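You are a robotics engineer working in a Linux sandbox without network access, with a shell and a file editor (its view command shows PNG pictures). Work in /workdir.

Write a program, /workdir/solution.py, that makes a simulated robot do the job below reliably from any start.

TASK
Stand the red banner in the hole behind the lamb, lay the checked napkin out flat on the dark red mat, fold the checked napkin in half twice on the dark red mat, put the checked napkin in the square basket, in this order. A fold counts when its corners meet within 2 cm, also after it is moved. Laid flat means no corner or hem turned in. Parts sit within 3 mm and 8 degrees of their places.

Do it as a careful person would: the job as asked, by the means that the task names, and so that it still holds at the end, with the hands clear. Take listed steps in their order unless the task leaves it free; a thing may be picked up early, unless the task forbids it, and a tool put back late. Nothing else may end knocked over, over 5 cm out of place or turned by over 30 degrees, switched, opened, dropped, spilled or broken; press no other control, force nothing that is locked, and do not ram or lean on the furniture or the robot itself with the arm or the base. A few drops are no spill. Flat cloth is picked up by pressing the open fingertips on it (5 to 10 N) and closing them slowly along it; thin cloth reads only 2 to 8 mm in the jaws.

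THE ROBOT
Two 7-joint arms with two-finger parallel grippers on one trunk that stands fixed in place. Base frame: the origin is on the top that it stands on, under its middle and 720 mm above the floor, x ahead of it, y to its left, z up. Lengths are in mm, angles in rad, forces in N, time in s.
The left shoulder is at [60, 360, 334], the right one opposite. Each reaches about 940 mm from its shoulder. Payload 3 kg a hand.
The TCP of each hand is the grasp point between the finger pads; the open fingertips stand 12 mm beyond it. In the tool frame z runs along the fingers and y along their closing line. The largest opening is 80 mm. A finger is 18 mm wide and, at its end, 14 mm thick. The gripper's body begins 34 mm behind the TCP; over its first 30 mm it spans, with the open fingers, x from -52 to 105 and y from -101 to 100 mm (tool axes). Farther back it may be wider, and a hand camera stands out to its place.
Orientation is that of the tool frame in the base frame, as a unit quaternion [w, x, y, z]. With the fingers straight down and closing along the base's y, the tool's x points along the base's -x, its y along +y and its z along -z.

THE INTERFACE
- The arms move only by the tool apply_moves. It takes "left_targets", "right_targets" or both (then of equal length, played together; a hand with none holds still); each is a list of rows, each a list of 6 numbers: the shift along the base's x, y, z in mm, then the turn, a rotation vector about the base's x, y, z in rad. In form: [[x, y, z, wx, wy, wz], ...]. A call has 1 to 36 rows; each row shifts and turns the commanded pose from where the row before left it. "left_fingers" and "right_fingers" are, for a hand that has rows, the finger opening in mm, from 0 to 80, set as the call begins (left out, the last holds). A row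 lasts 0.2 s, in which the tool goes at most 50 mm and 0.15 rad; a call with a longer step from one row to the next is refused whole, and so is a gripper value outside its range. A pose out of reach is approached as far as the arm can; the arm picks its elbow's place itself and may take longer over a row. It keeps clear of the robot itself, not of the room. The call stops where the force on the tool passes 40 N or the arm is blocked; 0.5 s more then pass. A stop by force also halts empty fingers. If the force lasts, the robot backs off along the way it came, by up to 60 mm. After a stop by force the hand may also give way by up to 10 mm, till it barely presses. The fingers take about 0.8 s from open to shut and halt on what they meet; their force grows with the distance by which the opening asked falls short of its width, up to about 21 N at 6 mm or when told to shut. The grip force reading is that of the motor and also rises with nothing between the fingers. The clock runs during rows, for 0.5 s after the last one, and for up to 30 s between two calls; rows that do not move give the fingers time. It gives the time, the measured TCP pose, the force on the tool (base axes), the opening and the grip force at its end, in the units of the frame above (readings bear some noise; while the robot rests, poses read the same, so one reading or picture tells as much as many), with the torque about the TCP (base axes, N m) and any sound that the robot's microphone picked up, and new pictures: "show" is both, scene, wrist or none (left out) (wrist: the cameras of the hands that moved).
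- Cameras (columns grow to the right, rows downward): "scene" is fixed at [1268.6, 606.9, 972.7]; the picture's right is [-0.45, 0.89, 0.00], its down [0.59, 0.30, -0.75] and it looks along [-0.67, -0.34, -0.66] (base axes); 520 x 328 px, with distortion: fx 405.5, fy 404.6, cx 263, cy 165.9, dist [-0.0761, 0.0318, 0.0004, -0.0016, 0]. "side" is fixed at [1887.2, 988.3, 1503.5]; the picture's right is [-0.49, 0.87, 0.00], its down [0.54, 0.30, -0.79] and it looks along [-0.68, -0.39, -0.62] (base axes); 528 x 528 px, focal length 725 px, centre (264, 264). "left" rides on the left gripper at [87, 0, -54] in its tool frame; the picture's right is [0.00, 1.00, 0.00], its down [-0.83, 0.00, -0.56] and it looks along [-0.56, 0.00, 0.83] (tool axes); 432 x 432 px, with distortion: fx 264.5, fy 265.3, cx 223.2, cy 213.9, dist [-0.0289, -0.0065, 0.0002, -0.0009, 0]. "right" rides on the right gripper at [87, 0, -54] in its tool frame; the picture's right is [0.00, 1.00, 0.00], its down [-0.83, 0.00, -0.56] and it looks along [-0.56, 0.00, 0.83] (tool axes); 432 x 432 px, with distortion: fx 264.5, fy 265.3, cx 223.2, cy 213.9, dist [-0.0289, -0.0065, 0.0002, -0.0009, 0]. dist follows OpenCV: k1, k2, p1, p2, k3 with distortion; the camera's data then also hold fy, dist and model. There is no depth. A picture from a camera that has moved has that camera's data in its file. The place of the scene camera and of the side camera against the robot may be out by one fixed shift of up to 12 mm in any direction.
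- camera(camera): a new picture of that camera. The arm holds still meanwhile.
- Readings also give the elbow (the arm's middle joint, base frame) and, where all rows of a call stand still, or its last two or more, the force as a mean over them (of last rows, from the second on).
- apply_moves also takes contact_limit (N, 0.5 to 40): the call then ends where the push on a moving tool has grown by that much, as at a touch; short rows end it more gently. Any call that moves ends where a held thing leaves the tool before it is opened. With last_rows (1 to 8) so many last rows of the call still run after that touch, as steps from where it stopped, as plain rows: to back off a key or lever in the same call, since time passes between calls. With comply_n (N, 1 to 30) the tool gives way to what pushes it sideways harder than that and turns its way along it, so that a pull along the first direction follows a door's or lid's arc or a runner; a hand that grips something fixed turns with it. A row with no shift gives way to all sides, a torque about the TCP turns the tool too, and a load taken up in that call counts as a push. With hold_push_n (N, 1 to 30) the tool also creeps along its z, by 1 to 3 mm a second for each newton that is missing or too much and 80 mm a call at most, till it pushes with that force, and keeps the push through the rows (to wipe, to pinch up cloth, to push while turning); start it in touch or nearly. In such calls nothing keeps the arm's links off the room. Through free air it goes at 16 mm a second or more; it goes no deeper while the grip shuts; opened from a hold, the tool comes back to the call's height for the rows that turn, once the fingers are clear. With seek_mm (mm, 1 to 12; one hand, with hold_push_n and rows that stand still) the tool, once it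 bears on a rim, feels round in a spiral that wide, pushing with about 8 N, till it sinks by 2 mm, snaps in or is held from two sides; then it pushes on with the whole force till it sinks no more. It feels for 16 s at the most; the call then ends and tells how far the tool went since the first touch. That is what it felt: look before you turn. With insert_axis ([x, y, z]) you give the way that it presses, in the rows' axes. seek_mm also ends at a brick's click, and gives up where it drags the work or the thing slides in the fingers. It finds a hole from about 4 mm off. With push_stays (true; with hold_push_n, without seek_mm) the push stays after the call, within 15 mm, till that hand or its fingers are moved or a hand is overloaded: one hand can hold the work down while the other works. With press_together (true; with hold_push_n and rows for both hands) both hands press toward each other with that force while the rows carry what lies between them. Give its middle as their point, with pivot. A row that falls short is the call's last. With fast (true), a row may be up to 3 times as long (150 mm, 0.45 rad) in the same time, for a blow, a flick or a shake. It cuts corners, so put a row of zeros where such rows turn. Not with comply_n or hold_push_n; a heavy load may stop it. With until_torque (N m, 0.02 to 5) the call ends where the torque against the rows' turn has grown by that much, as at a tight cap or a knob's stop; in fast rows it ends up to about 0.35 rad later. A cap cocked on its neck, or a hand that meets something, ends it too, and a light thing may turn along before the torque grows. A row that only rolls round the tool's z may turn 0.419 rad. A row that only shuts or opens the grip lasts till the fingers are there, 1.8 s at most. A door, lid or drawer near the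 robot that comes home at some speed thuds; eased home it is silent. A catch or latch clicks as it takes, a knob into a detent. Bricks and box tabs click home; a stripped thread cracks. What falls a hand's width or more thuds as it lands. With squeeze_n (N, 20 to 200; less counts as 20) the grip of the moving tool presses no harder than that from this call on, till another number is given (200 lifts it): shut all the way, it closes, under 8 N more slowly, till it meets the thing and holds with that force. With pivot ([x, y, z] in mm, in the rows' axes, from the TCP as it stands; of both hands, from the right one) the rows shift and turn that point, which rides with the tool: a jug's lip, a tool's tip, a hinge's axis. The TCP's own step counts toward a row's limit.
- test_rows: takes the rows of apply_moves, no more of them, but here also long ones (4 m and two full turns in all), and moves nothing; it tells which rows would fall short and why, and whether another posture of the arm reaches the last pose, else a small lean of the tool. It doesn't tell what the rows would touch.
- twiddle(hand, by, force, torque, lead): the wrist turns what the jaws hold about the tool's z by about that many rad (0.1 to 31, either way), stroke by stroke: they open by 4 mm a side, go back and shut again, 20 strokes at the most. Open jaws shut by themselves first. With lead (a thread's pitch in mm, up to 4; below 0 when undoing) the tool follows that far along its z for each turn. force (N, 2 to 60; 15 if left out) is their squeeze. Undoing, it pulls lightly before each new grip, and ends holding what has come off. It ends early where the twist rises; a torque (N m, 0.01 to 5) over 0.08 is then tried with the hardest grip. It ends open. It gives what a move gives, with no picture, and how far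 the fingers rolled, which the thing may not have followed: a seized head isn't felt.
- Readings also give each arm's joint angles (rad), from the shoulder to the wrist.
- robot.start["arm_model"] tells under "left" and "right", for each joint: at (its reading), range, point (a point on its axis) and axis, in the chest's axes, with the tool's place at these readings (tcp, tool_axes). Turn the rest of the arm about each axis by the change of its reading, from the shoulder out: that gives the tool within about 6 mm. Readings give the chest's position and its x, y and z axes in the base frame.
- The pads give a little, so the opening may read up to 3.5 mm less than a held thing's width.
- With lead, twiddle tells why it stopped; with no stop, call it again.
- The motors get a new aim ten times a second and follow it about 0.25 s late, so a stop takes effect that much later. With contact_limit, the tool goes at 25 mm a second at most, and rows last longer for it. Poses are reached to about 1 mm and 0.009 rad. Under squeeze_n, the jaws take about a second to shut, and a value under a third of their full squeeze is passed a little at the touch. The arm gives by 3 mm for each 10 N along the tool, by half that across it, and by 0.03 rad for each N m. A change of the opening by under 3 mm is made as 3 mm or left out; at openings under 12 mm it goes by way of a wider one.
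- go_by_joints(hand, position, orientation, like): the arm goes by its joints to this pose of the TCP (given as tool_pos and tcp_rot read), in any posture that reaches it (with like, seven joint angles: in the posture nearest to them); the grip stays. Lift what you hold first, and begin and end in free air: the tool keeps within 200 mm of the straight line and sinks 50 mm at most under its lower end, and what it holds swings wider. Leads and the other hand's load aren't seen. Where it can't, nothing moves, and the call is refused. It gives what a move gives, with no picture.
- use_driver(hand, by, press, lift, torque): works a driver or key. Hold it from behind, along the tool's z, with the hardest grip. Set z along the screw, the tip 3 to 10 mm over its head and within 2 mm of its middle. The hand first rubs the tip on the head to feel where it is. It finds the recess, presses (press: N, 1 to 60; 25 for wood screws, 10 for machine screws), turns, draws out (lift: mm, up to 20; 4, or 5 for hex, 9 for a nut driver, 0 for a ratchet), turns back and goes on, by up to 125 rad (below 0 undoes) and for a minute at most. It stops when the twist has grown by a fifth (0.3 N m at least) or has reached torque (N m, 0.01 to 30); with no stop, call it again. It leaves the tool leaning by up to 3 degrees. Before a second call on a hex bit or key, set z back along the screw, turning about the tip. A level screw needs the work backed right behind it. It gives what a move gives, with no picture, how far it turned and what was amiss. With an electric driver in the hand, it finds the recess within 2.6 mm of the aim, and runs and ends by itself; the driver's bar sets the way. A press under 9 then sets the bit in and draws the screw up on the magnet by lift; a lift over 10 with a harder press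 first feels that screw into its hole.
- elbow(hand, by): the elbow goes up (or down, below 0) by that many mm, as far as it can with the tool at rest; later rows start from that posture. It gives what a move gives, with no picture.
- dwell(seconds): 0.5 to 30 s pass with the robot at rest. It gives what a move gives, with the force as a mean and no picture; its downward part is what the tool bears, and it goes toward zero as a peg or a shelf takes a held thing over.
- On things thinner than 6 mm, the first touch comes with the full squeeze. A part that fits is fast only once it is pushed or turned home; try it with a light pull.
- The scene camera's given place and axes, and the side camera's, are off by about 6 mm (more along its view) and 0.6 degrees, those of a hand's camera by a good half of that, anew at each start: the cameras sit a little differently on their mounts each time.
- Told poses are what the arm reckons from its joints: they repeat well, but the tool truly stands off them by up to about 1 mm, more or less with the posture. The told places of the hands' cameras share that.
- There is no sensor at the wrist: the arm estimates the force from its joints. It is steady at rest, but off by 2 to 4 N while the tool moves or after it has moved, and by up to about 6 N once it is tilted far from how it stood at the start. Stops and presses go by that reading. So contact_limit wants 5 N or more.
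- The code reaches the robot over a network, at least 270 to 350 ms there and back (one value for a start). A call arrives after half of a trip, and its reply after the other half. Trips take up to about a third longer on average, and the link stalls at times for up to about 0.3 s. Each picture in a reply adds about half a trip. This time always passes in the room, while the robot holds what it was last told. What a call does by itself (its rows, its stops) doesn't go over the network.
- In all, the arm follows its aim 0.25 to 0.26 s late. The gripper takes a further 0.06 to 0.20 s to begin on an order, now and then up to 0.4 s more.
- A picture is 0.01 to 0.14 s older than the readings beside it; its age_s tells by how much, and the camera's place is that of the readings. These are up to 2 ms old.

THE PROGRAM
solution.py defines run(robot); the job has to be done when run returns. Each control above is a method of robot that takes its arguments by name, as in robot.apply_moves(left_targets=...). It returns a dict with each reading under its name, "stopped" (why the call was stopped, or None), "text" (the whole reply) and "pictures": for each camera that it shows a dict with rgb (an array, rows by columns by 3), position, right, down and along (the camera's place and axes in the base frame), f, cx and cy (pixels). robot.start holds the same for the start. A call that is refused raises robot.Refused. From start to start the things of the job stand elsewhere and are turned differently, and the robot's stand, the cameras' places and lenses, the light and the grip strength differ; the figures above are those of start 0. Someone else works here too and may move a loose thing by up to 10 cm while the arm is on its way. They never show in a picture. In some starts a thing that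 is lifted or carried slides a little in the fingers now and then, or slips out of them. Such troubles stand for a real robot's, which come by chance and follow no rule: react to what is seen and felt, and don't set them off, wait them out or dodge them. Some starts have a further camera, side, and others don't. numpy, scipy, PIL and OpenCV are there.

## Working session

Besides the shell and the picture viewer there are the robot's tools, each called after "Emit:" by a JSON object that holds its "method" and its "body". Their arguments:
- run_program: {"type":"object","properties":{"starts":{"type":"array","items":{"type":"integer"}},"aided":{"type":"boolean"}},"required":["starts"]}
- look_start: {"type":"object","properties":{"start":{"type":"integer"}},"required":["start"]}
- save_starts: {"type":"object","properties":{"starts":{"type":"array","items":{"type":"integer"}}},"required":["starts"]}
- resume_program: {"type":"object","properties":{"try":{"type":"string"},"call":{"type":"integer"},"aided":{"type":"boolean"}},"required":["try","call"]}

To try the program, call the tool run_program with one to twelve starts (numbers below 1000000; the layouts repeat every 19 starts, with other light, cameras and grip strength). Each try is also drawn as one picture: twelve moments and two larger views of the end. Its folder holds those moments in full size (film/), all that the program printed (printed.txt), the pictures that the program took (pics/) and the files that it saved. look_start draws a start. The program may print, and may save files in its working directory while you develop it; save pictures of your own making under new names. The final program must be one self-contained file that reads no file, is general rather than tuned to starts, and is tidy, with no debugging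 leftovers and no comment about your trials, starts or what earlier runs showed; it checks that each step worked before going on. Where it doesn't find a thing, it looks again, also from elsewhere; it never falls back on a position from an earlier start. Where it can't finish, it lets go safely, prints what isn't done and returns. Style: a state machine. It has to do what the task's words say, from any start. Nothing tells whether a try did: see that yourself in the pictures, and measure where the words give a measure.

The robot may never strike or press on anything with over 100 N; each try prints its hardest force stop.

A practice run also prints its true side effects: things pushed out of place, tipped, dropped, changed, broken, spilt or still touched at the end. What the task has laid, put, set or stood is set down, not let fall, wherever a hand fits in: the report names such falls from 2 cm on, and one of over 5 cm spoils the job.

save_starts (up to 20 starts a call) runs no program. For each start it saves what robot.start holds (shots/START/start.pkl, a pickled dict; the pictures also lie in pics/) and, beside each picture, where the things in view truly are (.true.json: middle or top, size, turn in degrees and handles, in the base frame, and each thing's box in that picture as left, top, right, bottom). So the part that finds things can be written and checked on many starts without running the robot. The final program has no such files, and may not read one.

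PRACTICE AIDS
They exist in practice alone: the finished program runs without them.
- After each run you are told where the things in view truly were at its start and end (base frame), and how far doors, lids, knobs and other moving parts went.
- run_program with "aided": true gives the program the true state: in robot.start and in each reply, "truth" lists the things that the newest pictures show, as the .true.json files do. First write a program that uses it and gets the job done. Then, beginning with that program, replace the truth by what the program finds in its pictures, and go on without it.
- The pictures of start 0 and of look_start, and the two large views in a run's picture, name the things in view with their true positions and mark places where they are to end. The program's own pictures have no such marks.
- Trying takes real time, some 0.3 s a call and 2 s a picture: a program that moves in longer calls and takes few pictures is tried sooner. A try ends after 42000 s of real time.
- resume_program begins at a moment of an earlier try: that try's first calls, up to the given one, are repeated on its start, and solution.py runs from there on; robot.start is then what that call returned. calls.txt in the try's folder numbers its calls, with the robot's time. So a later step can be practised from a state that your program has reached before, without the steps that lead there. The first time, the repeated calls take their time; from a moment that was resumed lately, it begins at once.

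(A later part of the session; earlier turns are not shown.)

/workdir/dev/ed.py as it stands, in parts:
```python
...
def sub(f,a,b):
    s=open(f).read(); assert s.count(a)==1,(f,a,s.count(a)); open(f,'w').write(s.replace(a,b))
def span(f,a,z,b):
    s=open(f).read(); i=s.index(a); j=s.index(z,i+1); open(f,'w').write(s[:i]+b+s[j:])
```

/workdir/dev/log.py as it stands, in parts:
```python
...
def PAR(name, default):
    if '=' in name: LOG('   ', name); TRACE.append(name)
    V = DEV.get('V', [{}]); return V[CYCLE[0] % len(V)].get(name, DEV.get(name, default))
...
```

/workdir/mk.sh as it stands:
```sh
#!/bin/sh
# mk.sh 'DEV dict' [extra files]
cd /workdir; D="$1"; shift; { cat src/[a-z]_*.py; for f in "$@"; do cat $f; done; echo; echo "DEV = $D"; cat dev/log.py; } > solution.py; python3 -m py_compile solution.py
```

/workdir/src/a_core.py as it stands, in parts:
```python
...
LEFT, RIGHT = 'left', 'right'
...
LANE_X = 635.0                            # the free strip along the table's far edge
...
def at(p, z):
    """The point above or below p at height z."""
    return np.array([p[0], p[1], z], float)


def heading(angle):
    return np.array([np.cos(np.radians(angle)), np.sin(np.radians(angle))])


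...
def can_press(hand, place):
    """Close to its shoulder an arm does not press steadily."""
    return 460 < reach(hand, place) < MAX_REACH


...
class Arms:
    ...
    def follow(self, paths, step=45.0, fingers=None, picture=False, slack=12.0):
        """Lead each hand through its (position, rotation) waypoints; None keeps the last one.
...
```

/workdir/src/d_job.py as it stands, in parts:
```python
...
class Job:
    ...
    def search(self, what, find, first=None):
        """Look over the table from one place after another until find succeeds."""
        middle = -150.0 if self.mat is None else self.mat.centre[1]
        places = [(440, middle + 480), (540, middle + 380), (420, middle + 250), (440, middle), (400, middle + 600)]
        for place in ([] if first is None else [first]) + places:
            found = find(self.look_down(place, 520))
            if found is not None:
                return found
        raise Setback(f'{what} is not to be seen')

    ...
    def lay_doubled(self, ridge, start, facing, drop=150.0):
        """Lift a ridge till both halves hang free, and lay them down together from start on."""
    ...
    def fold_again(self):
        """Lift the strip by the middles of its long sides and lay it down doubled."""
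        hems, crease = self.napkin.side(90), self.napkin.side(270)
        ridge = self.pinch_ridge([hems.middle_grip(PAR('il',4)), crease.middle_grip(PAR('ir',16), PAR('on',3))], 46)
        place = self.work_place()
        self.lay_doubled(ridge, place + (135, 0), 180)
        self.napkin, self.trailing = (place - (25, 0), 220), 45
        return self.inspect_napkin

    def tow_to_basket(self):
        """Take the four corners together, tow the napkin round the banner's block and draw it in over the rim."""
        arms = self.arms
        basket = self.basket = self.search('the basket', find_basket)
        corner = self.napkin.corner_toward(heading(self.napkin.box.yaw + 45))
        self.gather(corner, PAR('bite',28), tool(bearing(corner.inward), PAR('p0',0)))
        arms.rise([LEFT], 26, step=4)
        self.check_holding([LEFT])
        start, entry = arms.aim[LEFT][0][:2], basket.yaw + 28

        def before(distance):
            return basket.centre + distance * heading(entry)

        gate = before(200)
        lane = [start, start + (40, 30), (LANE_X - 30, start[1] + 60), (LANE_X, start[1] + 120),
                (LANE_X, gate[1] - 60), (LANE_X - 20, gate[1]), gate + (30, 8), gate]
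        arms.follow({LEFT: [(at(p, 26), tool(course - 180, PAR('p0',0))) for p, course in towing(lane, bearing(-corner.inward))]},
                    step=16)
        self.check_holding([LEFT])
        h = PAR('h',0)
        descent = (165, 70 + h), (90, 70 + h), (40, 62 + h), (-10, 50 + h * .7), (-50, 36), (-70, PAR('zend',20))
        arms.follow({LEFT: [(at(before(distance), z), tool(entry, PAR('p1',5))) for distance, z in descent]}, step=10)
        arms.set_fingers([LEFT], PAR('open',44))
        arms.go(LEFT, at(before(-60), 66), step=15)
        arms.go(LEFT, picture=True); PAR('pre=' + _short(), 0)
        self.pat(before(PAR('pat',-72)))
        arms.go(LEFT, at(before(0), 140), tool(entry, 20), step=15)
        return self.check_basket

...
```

```bash
cd /workdir; cat src/b_vision.py
```

```text
# ---------------------------------------------------------------- pictures

class View:
    """A picture of the left hand's camera with its geometry; the table's grey has colour 1, 1, 1."""

    def __init__(self, reply, white, mount_error):
        picture = reply['pictures'][LEFT]
        w, x, y, z = reply['left_tcp_rot']
        self.tool_rotation = Rotation.from_quat([x, y, z, w]).as_matrix()
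        self.tool_position = np.array(reply['left_tool_pos'], float)
        self.origin = np.array(picture['position'], float) + self.tool_rotation @ mount_error
        self.axes = np.array([picture['right'], picture['down'], picture['along']], float)
        self.focal = picture['f']
        self.lens = np.array([[self.focal, 0, picture['cx']],
                              [0, picture.get('fy') or self.focal, picture['cy']], [0, 0, 1.0]])
        dist = picture.get('dist')
        self.dist = np.zeros(5) if dist is None else np.array(dist, float)
        self.rgb = cv2.GaussianBlur((np.asarray(picture['rgb']) / white).astype(np.float32), (0, 0), 0.6)
        self.clear = self._past_fingers(reply['left_gripper_width'])

    def _past_fingers(self, opening):
        """The pixels that the hand itself does not hide."""
        clear = np.ones(self.rgb.shape[:2], np.uint8)
        half = opening / 2 - 4
        tips = np.array([[11.0, -half, 13.0], [11.0, half, 13.0]]) @ self.tool_rotation.T
        (left, row), (right, _) = self.pixel(self.tool_position + tips).astype(int)
        clear[row:, :left] = clear[row:, right:] = clear[row + 115:] = 0
        return clear

    def pixel(self, points):
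        local = (np.asarray(points, float) - self.origin) @ self.axes.T
        depth = np.maximum(local[..., 2], 1e-3)
        x, y = np.clip(local[..., 0] / depth, -3, 3), np.clip(local[..., 1] / depth, -3, 3)
        k1, k2, p1, p2, k3 = self.dist
        r2 = np.minimum(x * x + y * y, 2.0)
        gain = 1 + r2 * (k1 + r2 * (k2 + r2 * k3))
        bent = np.stack([x * gain + 2 * p1 * x * y + p2 * (r2 + 2 * x * x),
                         y * gain + 2 * p2 * x * y + p1 * (r2 + 2 * y * y)], -1)
        return bent * np.diag(self.lens)[:2] + self.lens[:2, 2]

    def ray(self, pixels):
        pixels = np.asarray(pixels, float)
        flat = cv2.undistortPoints(pixels.reshape(-1, 1, 2), self.lens, self.dist).reshape(-1, 2)
        rays = np.c_[flat, np.ones(len(flat))] @ self.axes
        return (rays / np.linalg.norm(rays, axis=1, keepdims=True)).reshape(pixels.shape[:-1] + (3,))

    def on_level(self, pixels, z):
        rays = self.ray(pixels)
        return self.origin + rays * (z - self.origin[2]) / np.minimum(rays[..., 2:], -1e-3)

    def scale(self, point):
        """Pixels per mm at a point."""
        return self.focal / max((point - self.origin) @ self.axes[2], 1.0)

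    def sample(self, grid):
        """The colours at a grid of points, and which of the points are in clear view."""
        u, v = np.moveaxis(self.pixel(grid).astype(np.float32), -1, 0)
        return (cv2.remap(self.rgb, u, v, cv2.INTER_LINEAR),
                cv2.remap(self.clear, u, v, cv2.INTER_NEAREST) > 0)


class Plan:
    """A square of a view, redrawn from straight above at the level of its centre."""

    def __init__(self, view, centre, half, cell=1.0):
        self.low, self.cell = np.asarray(centre[:2], float) - half, cell
        ticks = np.arange(0, 2 * half, cell)
        x, y = np.meshgrid(ticks + self.low[0], ticks + self.low[1])
        self.rgb, self.seen = view.sample(np.dstack([x, y, np.full_like(x, centre[2])]))

    def disc(self, diameter):
        size = int(diameter / self.cell) | 1
        return cv2.getStructuringElement(cv2.MORPH_ELLIPSE, (size, size))

    def closed(self, mask, diameter):
        return cv2.morphologyEx(mask.astype(np.uint8), cv2.MORPH_CLOSE, self.disc(diameter)) > 0

    def opened(self, mask, diameter):
        return cv2.morphologyEx(mask.astype(np.uint8), cv2.MORPH_OPEN, self.disc(diameter)) > 0

    def within(self, polygon):
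        mask = np.zeros(self.seen.shape, np.uint8)
        return cv2.fillPoly(mask, [np.round((polygon - self.low) / self.cell).astype(np.int32)], 1) > 0

    def outlines(self, mask):
        """The outlines of a mask's patches in the base frame, anticlockwise, the largest first."""
        found = cv2.findContours(mask.astype(np.uint8), cv2.RETR_EXTERNAL, cv2.CHAIN_APPROX_NONE)[0]
        found = sorted(found, key=cv2.contourArea, reverse=True)
        return [c[::-1, 0] * self.cell + self.low for c in found]


class Box:
    """The smallest rectangle round an outline; size[0] runs along yaw, which lies near the base's x."""

    def __init__(self, outline):
        self.yaw = nearest_turn(cv2.minAreaRect(outline.astype(np.float32))[2], 0, 90)
        self.axes = np.array([heading(self.yaw), heading(self.yaw + 90)])
        local = outline @ self.axes.T
        self.size = local.max(0) - local.min(0)
        self.centre = (local.max(0) + local.min(0)) / 2 @ self.axes

    def corners(self, margin=0.0):
        signs = np.array([[-1, -1], [1, -1], [1, 1], [-1, 1]])
        return self.centre + signs * (self.size / 2 + margin) @ self.axes

    def holds(self, points, margin=0.0):
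        return bool((np.abs((points - self.centre) @ self.axes.T) <= self.size / 2 + margin).all())


def area(outline):
    return cv2.contourArea(outline.astype(np.float32))


def channels(rgb):
    return np.moveaxis(rgb, -1, 0)


def is_red(rgb):
    r, g, b = channels(rgb)
    return (g < 0.55 * r) & (b < 0.6 * r) & (r > 0.12)


def is_green(rgb):
    r, g, b = channels(rgb)
    return (g > 1.25 * r) & (g > 1.5 * b) & (g > r + 0.06)


def is_yellow(rgb, dimmest=0.5):
    r, g, b = channels(rgb)
    return (g > 0.52 * r) & (g < r) & (b < 0.36 * g) & (r > dimmest)


def is_wood(rgb):
    r, g, b = channels(rgb)
    return (g > 0.55 * r) & (g < 0.92 * r) & (b < 0.7 * r) & (r > 0.5)


def is_brown(rgb):
    r, g, b = channels(rgb)
    return (g > 0.5 * r) & (g < 0.87 * r) & (b < 0.78 * r) & (r < 0.75)


def is_blue(rgb):
    r, _, b = channels(rgb)
    return b > 1.2 * r + 0.04


def patches(mask, least):
    """The pixels (column, row) of each connected patch of a mask, the largest first."""
    labels, _ = ndimage.label(mask)
    found = []
    for number, (rows, columns) in enumerate(ndimage.find_objects(labels), 1):
        pixels = np.argwhere(labels[rows, columns] == number)[:, ::-1] + (columns.start, rows.start)
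        if len(pixels) >= least:
            found.append(pixels)
    return sorted(found, key=len, reverse=True)


def triangulate(sightings):
    """The point nearest to the rays of some (view, pixel) pairs, and by how much they miss it."""
    across = [(np.eye(3) - np.outer(v.ray(p), v.ray(p)), v.origin) for v, p in sightings]
    point = np.linalg.lstsq(sum(m for m, _ in across), sum(m @ o for m, o in across), rcond=None)[0]
    return point, max(norm(m @ (point - o)) for m, o in across)


def table_colour(view):
    """The colour of the grey table under the camera, or None."""
    plan = Plan(view, at(view.origin, 0), 260, 4)
    colours = plan.rgb[plan.seen]
    colours = colours[(colours.min(1) > 0.55 * colours.max(1)) & (colours.min(1) > 45)]
    if len(colours) < 500:
        return None
    return np.median(colours / colours[:, 1:2], 0) * np.percentile(colours[:, 1], 60)


def find_mount_error(view):
    """How far the camera sits from its told place, from the open black pads seen against the mat."""
    r, g, _ = channels(view.rgb)
    redness = r - g
    dark = (redness < 0.5 * np.median(redness[view.clear > 0])) & (g < 0.42)
    dark[:int(view.lens[1, 2]) + 40] = False
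    pads = patches(ndimage.binary_opening(dark, np.ones((5, 5))), 1200)
    if len(pads) != 2:
        return None
    first, second = view.ray(sorted((p.mean(0) for p in pads), key=lambda p: p[0])) @ view.tool_rotation
    far = np.linalg.lstsq(np.c_[-first, second], [0, PADS_APART, 0], rcond=None)[0]
    camera = (view.origin - view.tool_position) @ view.tool_rotation
    error = PADS_IN_TOOL - camera - (first * far[0] + second * far[1]) / 2
    return error if norm(error) < 18 else None


def find_mat(view):
    """The box round as much of the mat as the view shows, or None."""
    plan = Plan(view, at(view.origin, MAT_TOP), 480, 2)
    outlines = plan.outlines(plan.opened(is_red(plan.rgb) & plan.seen, 24))
    if not outlines or area(outlines[0]) < 22000:
        return None
    return Box(outlines[0])


def find_basket(view):
    plan = Plan(view, at(view.origin, BASKET_RIM), 440, 2)
    wood = plan.closed(plan.opened(is_wood(plan.rgb) & plan.seen, 4), 22)
    for outline in plan.outlines(plan.opened(ndimage.binary_fill_holes(wood), 50)):
        box = Box(outline)
        if np.abs(box.size - BASKET_SIDE).max() < 30:
            return box
    return None


def find_hole(view):
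    """The mouth of the hole, a black disc in the lamb's green base, or None."""
    green = is_green(view.rgb)
    brightness = view.rgb[..., 1]
    dark = brightness < 0.45 * ndimage.grey_closing(brightness, 19)
    rows, columns = np.indices(green.shape)
    for pixels in patches(dark & (view.clear > 0), 8):
        centre = pixels.mean(0)
        radius = HOLE_RADIUS * view.scale(view.on_level(centre, HOLE_TOP))
        if not 0.3 < len(pixels) / (np.pi * radius ** 2) < 1.8:
            continue
        for _ in range(3):
            distance = np.hypot(columns - centre[0], rows - centre[1])
            ring = (distance > radius + 1.5) & (distance < radius + 3)
            weight = np.clip(0.8 - brightness / max(np.median(brightness[ring]), 0.01), 1e-6, 0.6)
            centre = np.array(ndimage.center_of_mass(weight * (distance < radius + 2.5))[::-1])
        if green[ring].mean() > 0.65 and dark[ring].mean() < 0.05:
            return view.on_level(centre, HOLE_TOP)
    return None


def find_lamb(view):
    """Roughly where the lamb's green base is, or None."""
    plan = Plan(view, at(view.origin, HOLE_TOP), 440, 2)
    for outline in plan.outlines(plan.closed(is_green(plan.rgb) & plan.seen, 30)):
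        box = Box(outline)
        if area(outline) > 700 and box.size.max() < 150 and box.size.min() < 85:
            return box.centre
    return None


def find_block(view):
    """Roughly where the dark block is that the banner first stands in, or None."""
    plan = Plan(view, at(view.origin, BLOCK_TOP), 440, 2)
    solid = plan.opened(plan.closed(plan.opened(is_brown(plan.rgb) & plan.seen, 10), 16), 26)
    for outline in plan.outlines(solid):
        box = Box(outline)
        if area(outline) > 1300 and box.size.max() < 95:
            return box.centre
    return None


def yellow_spots(view, near, z, reach):
    """The small yellow patches that would lie within reach of a place if they were at height z."""
    spots = []
    for pixels in patches(is_yellow(view.rgb) & (view.clear > 0), 12):
        place = view.on_level(pixels.mean(0), z)
        if np.ptp(pixels, axis=0).max() / view.scale(place) < 34 and norm(place[:2] - near[:2]) < reach:
            spots.append(pixels.mean(0))
    return spots


def find_ball(views, near):
    """The ball on top of an upright banner that stands at about a given place, or None."""
    sightings = [(view, pixel) for view in views for pixel in yellow_spots(view, near, BALL_HEIGHT, 35)]
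    fits = [triangulate(pair) for pair in combinations(sightings, 2) if pair[0][0] is not pair[1][0]]
    fits = [(miss + 0.3 * abs(point[2] - BALL_HEIGHT), point) for point, miss in fits]
    miss, point = min(fits, key=lambda fit: fit[0], default=(np.inf, None))
    return point if miss < 3.5 else None


def find_flag(views, ball):
    """The bearing of an upright banner's flag, from the yellow cross on it, or None."""
    offsets = [(view.on_level(pixel, CROSS_HEIGHT) - ball)[:2]
               for view in views for pixel in yellow_spots(view, ball, CROSS_HEIGHT, CROSS_OUT + 7)
               if norm(pixel - view.pixel(ball)) > 1.5 * BALL_RADIUS * view.scale(ball)]
    offsets = [offset for offset in offsets if norm(offset) > CROSS_OUT - 7]
    return bearing(np.mean(offsets, 0)) if offsets else None


def find_held_ball(view):
    """The pixel of the ball of a banner between the fingers, or None."""
    yellow = is_yellow(view.rgb, dimmest=0.15)
    yellow[:int(view.pixel(view.tool_position)[1]) - 40] = False
    depth = ndimage.distance_transform_edt(ndimage.binary_fill_holes(yellow))
    if depth.max() < 12:
        return None
    return np.argwhere(depth > depth.max() - 1.5).mean(0)[::-1]


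def find_foot(view):
    """The pixel of the middle of a held pole's foot, seen against the lamb's base, or None."""
    r, g, b = channels(view.rgb)
    wood = np.minimum(r, 1.4 * g) - b
    column, row = view.pixel(view.tool_position + view.tool_rotation @ [9, 0, 16]).astype(int)
    strip = np.zeros(wood.shape, bool)
    strip[:row, column - 26:column + 27] = True
    poles = [p for p in patches(strip & (wood > 0.3), 300) if p[:, 1].max() > row - 25]
    if not poles:
        return None
    top = poles[0][:, 1].min()
    middle = int(round(poles[0][poles[0][:, 1] < top + 8, 0].mean()))
    if top < 8:
        return None
    across = wood[top + 4:top + 9, middle - 9:middle + 10].mean(0)
    weight = np.clip(across / across.max() - 0.35, 0, 0.3)
    along = wood[top - 6:top + 7, middle - 1:middle + 2].mean(1)
    behind, level = along[:3].mean(), along[-3:].mean()
    if level < behind + 0.15 or weight[0] + weight[-1] > 0.2:
        return None
    end = top + 6.5 - np.clip((along - behind) / (level - behind) * 2 - 0.5, 0, 1).sum()
    radius = POLE_RADIUS * view.scale(view.tool_position - (POLE_LENGTH - GRIP_BELOW_BALL) * UP)
    return np.array([middle + weight @ np.arange(-9, 10) / weight.sum(), end + radius])


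def find_held_pole(view):
    """The foot and the upward axis of a pole that runs through the TCP, or None."""
    ball_pixel, foot_pixel = find_held_ball(view), find_foot(view)
    if ball_pixel is None or foot_pixel is None:
        return None
    to_ball, to_foot = view.ray([ball_pixel, foot_pixel])
    axis = UP
    for _ in range(8):
        ball = to_ball * np.linalg.lstsq(np.c_[to_ball, -axis], view.tool_position - view.origin, rcond=None)[0][0]
        along = ball @ to_foot
        foot = to_foot * (along + np.sqrt(max(POLE_LENGTH ** 2 - ball @ ball + along ** 2, 0)))
        axis = unit(ball - foot)
    return view.origin + foot, axis
```

```bash
cd /workdir; cat dev/res.py dev/cs.py dev/ed.py; diff <(cat tmp/src_070/d_job.py) src/d_job.py | head -150; ls runs | tail -30
```

```text
# res.py RUN START steps_done 'DEV extras' [files]: builds a solution that resumes with exp(job) (default: run from inspect_napkin)
import sys,pickle,subprocess,numpy as np
run,start,done=map(int,sys.argv[1:4]); w,e,mat,_=pickle.load(open('/workdir/runs/%03d_start%d/keep.pkl'%(run,start),'rb'))
open('/workdir/tmp/res_.py','w').write(f'''

def exp(job): job.run(job.inspect_napkin if {done} else job.find_banner)
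def resume(job):
    job.white=np.array({w.tolist()}); job.mount_error=np.array({e.tolist()}); job.mat=Box(np.array({mat.tolist()})); job.steps_done={done}; job.hole=np.array({pickle.load(open('/workdir/runs/%03d_start%d/state.pkl'%(run,start),'rb'))['hole'].tolist()})
    job.napkin=(job.arms.position(LEFT)[:2]+(-66,0),300)
    exp(job)
''')
subprocess.run(['/workdir/mk.sh',"{'resume':resume,%s}"%sys.argv[4],'tmp/res_.py']+sys.argv[5:])
# cs.py RUN: corner offsets at each stage
from k import *
for run in sys.argv[1:]:
  for s in starts(int(run)):
    k=K(int(run),s); out=[]; last=None
    for n,st,q in k.keep:
        t=thing(q,'checked napkin')
        if st not in ('inspect_napkin','check_basket') or not t or t['own_corners']==last: continue
        last=t['own_corners']; C=np.array(last); D=sorted(norm(C[i]-C[j]) for i,j in combinations(range(4),2))
        N=find_napkin(View(q,k.white,k.err),[k.mat],5.3); sz='' if N is None else '%dx%d'%tuple(N.box.size)
        f=lambda v:'(%d,%d,%d)'%tuple(v)
        if D[-1]<70:
            sg=np.array([-1,-1,1]) if st=='check_basket' else 1
            out.append('Q%d %s '%(D[-1],sz)+''.join(f((C[i]-C[0])*sg) for i in (3,2,1)))
        elif D[1]<50: out.append('H %s '%sz+f(C[3]-C[0])+f(C[2]-C[1]))
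        elif t['lies_open']>.9: out.append('F%.2f/%.3f'%(t['lies_open'],N.share))
    l=open('/workdir/runs/%03d_start%d/log.txt'%(int(run),s)).readline()
    print(s,l[5:-1] if l[:4]=='PARS' else '',' | '.join(out))
A,B,C,D=('/workdir/src/'+n for n in ('a_core.py','b_vision.py','c_cloth.py','d_job.py'))
def sub(f,a,b):
    s=open(f).read(); assert s.count(a)==1,(f,a,s.count(a)); open(f,'w').write(s.replace(a,b))
def span(f,a,z,b):
    s=open(f).read(); i=s.index(a); j=s.index(z,i+1); open(f,'w').write(s[:i]+b+s[j:])
19a20
>         self.history = []
22c23
<         state = state or self.survey
---
>         state, setbacks = state or self.survey, 0
26c27,28
<             if self.visits[name] > self.VISITS.get(name, 3):
---
>             self.history.append(name)
>             if self.visits[name] > self.VISITS.get(name, 5) or setbacks > 3:
30c32
<                 state = state()
---
>                 state, setbacks = state(), 0
33a36
>                 setbacks += 1
35d37
<         self.let_go()
40,44c42,54
<         try:
<             self.arms.set_fingers(BOTH, 50)
<             self.arms.rise(BOTH, TRAVEL_Z)
<         except Setback as setback:
<             print(f'while letting go: {setback}')
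---
>         """Set down what the hands hold and take them clear."""
>         arms = self.arms
>         shut = [h for h in BOTH if arms.opening(h) < 15]
>         with suppress(Setback):
>             if self.steps_done and shut and all(self.mat.holds(arms.position(h)[:2]) for h in shut):
>                 arms.follow({h: [(at(arms.position(h), min(arms.position(h)[2], 45)), None)] for h in shut}, step=20)
>         for opening, height in ((44, 90), (80, TRAVEL_Z)):
>             with suppress(Setback):
>                 arms.set_fingers(BOTH, opening)
>             with suppress(Setback):
>                 arms.rise(BOTH, height)
>         for hand in BOTH:
>             arms.untwist(hand)
211c221
<             return find_napkin(view, self.mat, MAT_TOP, 440, 2)
---
>             return find_napkin(view, [self.mat], MAT_TOP, 440, 2)
219,220c229,231
<             view = self.look_down(np.minimum(place, (620, 1e9)), height, 0, 18)
<             napkin = find_napkin(view, self.mat, MAT_TOP + CLOTH)
---
>             out = place - (25 * attempt, 0) - SHOULDER[LEFT]
>             view = self.look_down(SHOULDER[LEFT] + min(norm(out), 660) * unit(out), height, 0, 18)
>             napkin = find_napkin(view, [self.mat, self.basket], MAT_TOP + CLOTH)
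235c246
<             return self.fetch_napkin
---
>             return self.shake_out_napkin if self.visits['fetch_napkin'] > 1 or self.basket else self.fetch_napkin
246c257,261
<         return self.spread_napkin if napkin.best_hem(self.trailing) else self.fetch_napkin
---
>         if napkin.best_hem(self.trailing) and self.history[-6:].count('spread_napkin') < 3:
>             return self.spread_napkin
>         if napkin.diagonal() and self.history[-2:].count('open_napkin') == 0:
>             return self.open_napkin
>         return self.shake_out_napkin
280,283c295,299
<     def pinch_ridge(self, grips, opening, pitches=(0, 0)):
<         """Pinch up a ridge between two grips, each a place and a closing direction, and lift it a little."""
<         grips = sorted(grips, key=lambda grip: grip[0] @ heading(-55))
<         across = grips[1][0] - grips[0][0]
---
>     def pinch_ridge(self, grips, opening):
>         """Pinch up a ridge between two grips and lift it a little; over a short ridge the wrists lean apart."""
>         grips = deal(grips)
>         across = grips[RIGHT][0] - grips[LEFT][0]
>         pitch = np.interp(norm(across), (120, 215, 280), (-23, -16, 0))
285c301
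<                     for hand, turn, pitch, (place, closing) in zip(BOTH, (0, 180), pitches, grips)}, opening)
---
>                     for turn, (hand, (place, closing)) in zip((0, 180), grips.items())}, opening)
288c304,313
<         return Ridge(self.arms, norm(across), bearing(across), pitches)
---
>         return Ridge(self.arms, norm(across), bearing(across), pitch)
> 
>     def ground(self, place):
>         """The height of what the napkin lies on at a place."""
>         return BASKET_FLOOR if self.basket and self.basket.holds(place) else MAT_TOP * self.mat.holds(place, 20)
> 
>     def gather(self, corner, bite, rotation):
>         """Shut the left hand's fingers on a corner from both sides, which takes all its layers."""
>         place = corner.point + bite * corner.inward
>         self.pinch({LEFT: (place, rotation)}, 80, self.ground(place), depth=1 if can_press(LEFT, place) else -1.5)
295c320
<         level = CLOTH + MAT_TOP * self.mat.holds(place, 20)
---
>         level = self.ground(place) + CLOTH
305a331,373
>     def fingers_fit(self, corner):
>         """Whether the open left hand can stand over a corner, clear of the basket's rim and the banner."""
>         place = corner.point + 30 * corner.inward
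>         tips = [place + a * corner.inward + b * left_of(corner.inward) for a in (-12, 12) for b in (-54, 0, 54)]
>         on_rim = self.basket and any(self.basket.holds(t, 6) for t in tips) and not self.basket.holds(tips, -10)
>         return not on_rim and 300 < reach(LEFT, place) < MAX_REACH and norm(place - self.hole[:2]) > 150
> 
>     def shake_out_napkin(self):
>         """Let the napkin hang from one corner and lay it out lengthwise, which shows the opposite corner."""
>         arms, napkin = self.arms, self.napkin
>         corners = list(filter(self.fingers_fit, napkin.corners()))
>         corners = corners or list(filter(self.fingers_fit, map(napkin.corner_toward, heading(np.arange(8) * 45).T)))
>         if not corners:
>             raise Setback('no corner of the napkin can be reached')
>         corner = min(corners, key=lambda c: c.inward @ heading(self.trailing) - 2 * can_press(LEFT, c.point))
>         self.trailing += 100
>         place = corner.point + 34 * corner.inward
>         yaw = nearest_turn(bearing(corner.inward), easy_yaw(LEFT, place), 180)
>         if can_press(LEFT, place):
>             self.pinch({LEFT: (place, tool(yaw))}, 40, self.ground(place) + CLOTH)
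>         else:
>             self.gather(corner, 28, tool(yaw))
>         arms.rise([LEFT], 50, step=10)
>         self.check_holding([LEFT])
>         y = max(-230, self.mat.centre[1] - 170)
>         arms.follow({LEFT: [(at(place, 430), None), ((620, max(place[1], y + 280), 430), tool(-60)),
>                             ((660, y + 580, 430), None), (None, None)]}, step=25)
>         self.check_holding([LEFT])
>         path = (660, 540, 380), (620, 300, 110), (570, 150, 45), (520, 0, 45), (523, 8, 24)
>         arms.follow({LEFT: [((x, y + ahead, z), None) for x, ahead, z in path]}, step=25)
>         arms.set_fingers([LEFT], 50)
>         self.napkin, self.trailing = (np.array([560, y + 170]), 450), 80
>         return self.inspect_napkin
> 
>     def open_napkin(self):
>         """Hang the napkin from two opposite corners and lay it down as a triangle, which shows two hems."""
>         ridge = self.pinch_ridge(self.napkin.diagonal(), 44)
>         place = self.work_place()
>         ridge.turn = -90
>         self.lay_doubled(ridge, place - (70, 20), 0, 212)
>         self.napkin, self.trailing = (place + (50, -20), 470), 180
>         return self.inspect_napkin
> 
309c377
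<         ridge = self.pinch_ridge(hem.corner_grips(33, 12), 47)
---
>         ridge = self.pinch_ridge(hem.corner_grips(), 47)
321c389
<     def lay_doubled(self, ridge, start, facing):
---
>     def lay_doubled(self, ridge, start, facing, drop=150.0):
324,325c392,393
<         self.arms.rise(BOTH, 170, step=18)
<         ridge.lead(start, facing, [(0, 170)] * 5, step=20)
---
082_start139
082_start140
082_start141
083_start142
083_start143
083_start144
083_start145
083_start146
083_start147
083_start148
083_start149
083_start150
083_start151
083_start152
083_start153
084_start136
085_start144
086_start150
087_start154
087_start155
087_start156
087_start157
087_start158
087_start159
087_start160
087_start161
087_start162
087_start163
087_start164
087_start165
```

View /workdir/start0/pics/000_side.png

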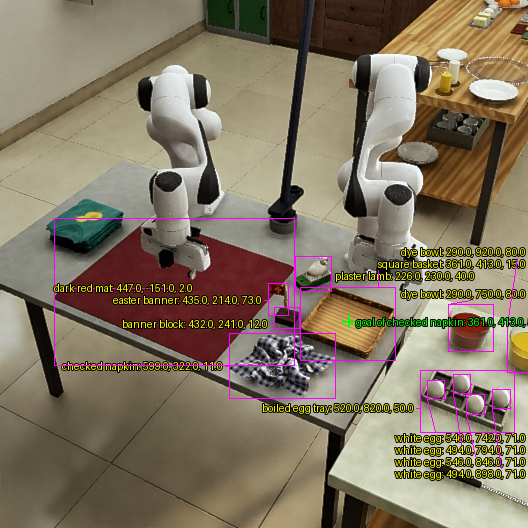

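```bash
cd /workdir; cp -r src tmp/src_087; cat > dev/e20.py <<'E'
from ed import *
sub(D,"""        self.lay_doubled(ridge, place + (135, 0), 180)
        self.napkin, self.trailing = (place - (25, 0), 220), 45""","""        self.lay_doubled(ridge, place - (100, 0), 0)
        self.napkin, self.trailing = (place + (60, 0), 220), 135""")
sub(D,"heading(self.napkin.box.yaw + 45))\n        self.gather","heading(self.napkin.box.yaw + 135))\n        self.gather")
span(D,"        lane = [start,","        arms.follow({LEFT: [(at(p, 26)","""        lane = [start, start + (-10, 30), start + (10, 60), start + (70, 70), (LANE_X - 40, start[1] + 80),
                (LANE_X, start[1] + 140), (LANE_X, gate[1] - 60), (LANE_X - 20, gate[1]), gate + (30, 8), gate]
""")
sub(D,"depth=1 if can_press(LEFT, place) else -1.5","depth=PAR('gd',0.3) if can_press(LEFT, place) else -1.5")
sub(D,"PAR('h',0)","PAR('h',25)")
sub(D,"(420, middle + 250), (440, middle), (400, middle + 600)]","(420, middle + 250), (420, middle + 60), (400, middle + 600)]")
E
cd dev; PYTHONPATH=. python3 e20.py; cd ..; ./mk.sh "{'first':166,'R':[{'ir':16,'on':2},{'ir':22,'on':2},{'ir':19,'on':-2}],'stop':{'shake_out_napkin':1,'open_napkin':1,'tow_to_basket':2}}"; cat dev/qv.py dev/iv.py dev/k.py
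```

```text
# qv.py RUN[:starts] state [size]: plan views after a given state
from k import *
a=sys.argv[1].split(':'); run=int(a[0]); ims=[]; S=int((sys.argv+[0,0])[3] or 300)
for s in (map(int,a[1].split(',')) if len(a)>1 else starts(run)):
    k=K(run,s); L=open('/workdir/runs/%03d_start%d/log.txt'%(run,s)).read().split('\n')
    acts=[(int(l.split()[-1]),l.split()[1]) for l in L if l.startswith('==') and 'inspect' not in l and 'check_b' not in l]; shots={}
    for n,st,q in k.keep:
        if st in ('inspect_napkin','check_basket'): shots[([(0,'')]+[x for x in acts if x[0]<n])[-1]]=(n,q)
    for (c,name),(n,q) in shots.items():
        if sys.argv[2] not in name: continue
        v=View(q,k.white,k.err); t=thing(q,'checked napkin'); N=find_napkin(v,[k.mat],5.3); c=N.box.centre if N else v.origin
        half=180 if N is None or N.box.size.max()>220 else 115
        P=Plan(v,at(c,5),half,.5); im=u8(P.rgb)
        im=cv2.resize(np.ascontiguousarray(im.transpose(1,0,2)),(S,S),interpolation=cv2.INTER_AREA)
        if t:
            for i,p in enumerate(t['own_corners']):
                xy=tuple(((v.on_level(v.pixel(p),5)[:2]-P.low)*S/2/half)[::-1].astype(int).tolist()); cv2.circle(im,xy,2,(0,255,0),-1); cv2.putText(im,str(i),xy,0,0.35,(0,255,255),1)
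        cv2.putText(im,'%d #%d'%(s,n),(3,12),0,0.4,(0,255,255),1); ims.append(im)
W=1300//S
cv2.imwrite('/workdir/tmp/m.png',vcat([hcat(ims[i:i+W]) for i in range(0,len(ims),W)]))
# iv.py RUN[:starts] [scale]: plan views of every inspection that differs from the one before
from k import *
a=sys.argv[1].split(':'); run=int(a[0]); rows=[]; S=int((sys.argv+[0,0])[2] or 170)
for s in (map(int,a[1].split(',')) if len(a)>1 else starts(run)):
    k=K(run,s); ims=[]; L=open('/workdir/runs/%03d_start%d/log.txt'%(run,s)).read().split('\n')
    acts=[(int(l.split()[-1]),l.split()[1]) for l in L if l.startswith('==') and 'inspect' not in l and 'check_b' not in l]; shots={}
    for n,st,q in k.keep:
        if st in ('inspect_napkin','check_basket'): shots[([(0,'')]+[x for x in acts if x[0]<n])[-1]]=(n,q)
    for (c,name),(n,q) in shots.items():
        v=View(q,k.white,k.err); t=thing(q,'checked napkin'); N=find_napkin(v,[k.mat],5.3); c=N.box.centre if N else v.origin
        half=230 if N is None or N.box.size.max()>220 else 130
        P=Plan(v,at(c,5),half,1); im=u8(P.rgb)
        im=cv2.resize(np.ascontiguousarray(im.transpose(1,0,2)),(S,S),interpolation=cv2.INTER_AREA)
        if t:
            for i,p in enumerate(t['own_corners']): cv2.circle(im,tuple(((np.array(p[:2])-P.low)*S/2/half)[::-1].astype(int).tolist()),2,(0,255,0),-1)
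        cv2.putText(im,'%s %d'%(name[:6],n),(3,12),0,0.4,(0,255,255),1); ims.append(im)
    for i in range(0,len(ims),10): rows.append(hcat(ims[i:i+10]))
cv2.imwrite('/workdir/tmp/m.png',vcat(rows))
import pickle,glob,sys
for f in sorted(glob.glob('/workdir/src/[a-z]_*.py')): exec(open(f).read())
np.set_printoptions(precision=1,suppress=True,linewidth=200)
class K:
    def __init__(s,run,start):
        s.white,s.err,mat,s.keep=pickle.load(open('/workdir/runs/%03d_start%d/keep.pkl'%(run,start),'rb')); s.mat=None if mat is None else Box(mat)
    def reps(s,state): return [q for n,st,q in s.keep if st==state and 'left' in q['pictures']]
    def views(s,state): return [View(q,s.white,s.err) for q in s.reps(state)]
    def call(s,c): return [View(q,s.white,s.err) for n,st,q in s.keep if n==c][0]
def starts(run): return sorted(int(f.split('start')[1].split('/')[0]) for f in glob.glob('/workdir/runs/%03d_*/keep.pkl'%run))
def thing(q,name):
    for t in q.get('truth',[]):
        if t['name']==name and 'centre' in t: return t
def hcat(ims):
    H=max(i.shape[0] for i in ims); return np.hstack([cv2.copyMakeBorder(i,0,H-i.shape[0],0,4,0) for i in ims])
def vcat(ims):
    W=max(i.shape[1] for i in ims); return np.vstack([cv2.copyMakeBorder(i,0,4,0,W-i.shape[1],0) for i in ims])
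def u8(rgb,t=None):
    im=np.ascontiguousarray(np.clip(rgb*160,0,255).astype(np.uint8)[...,::-1])
    if t is not None: cv2.putText(im,str(t),(3,14),0,0.5,(0,255,255),1)
    return im
def sheet(ims,cols,k=1,out='/workdir/tmp/m.png'):
    im=vcat([hcat(ims[i:i+cols]) for i in range(0,len(ims),cols)]); cv2.imwrite(out,cv2.resize(im,None,fx=k,fy=k,interpolation=cv2.INTER_AREA if k<1 else cv2.INTER_CUBIC))
```

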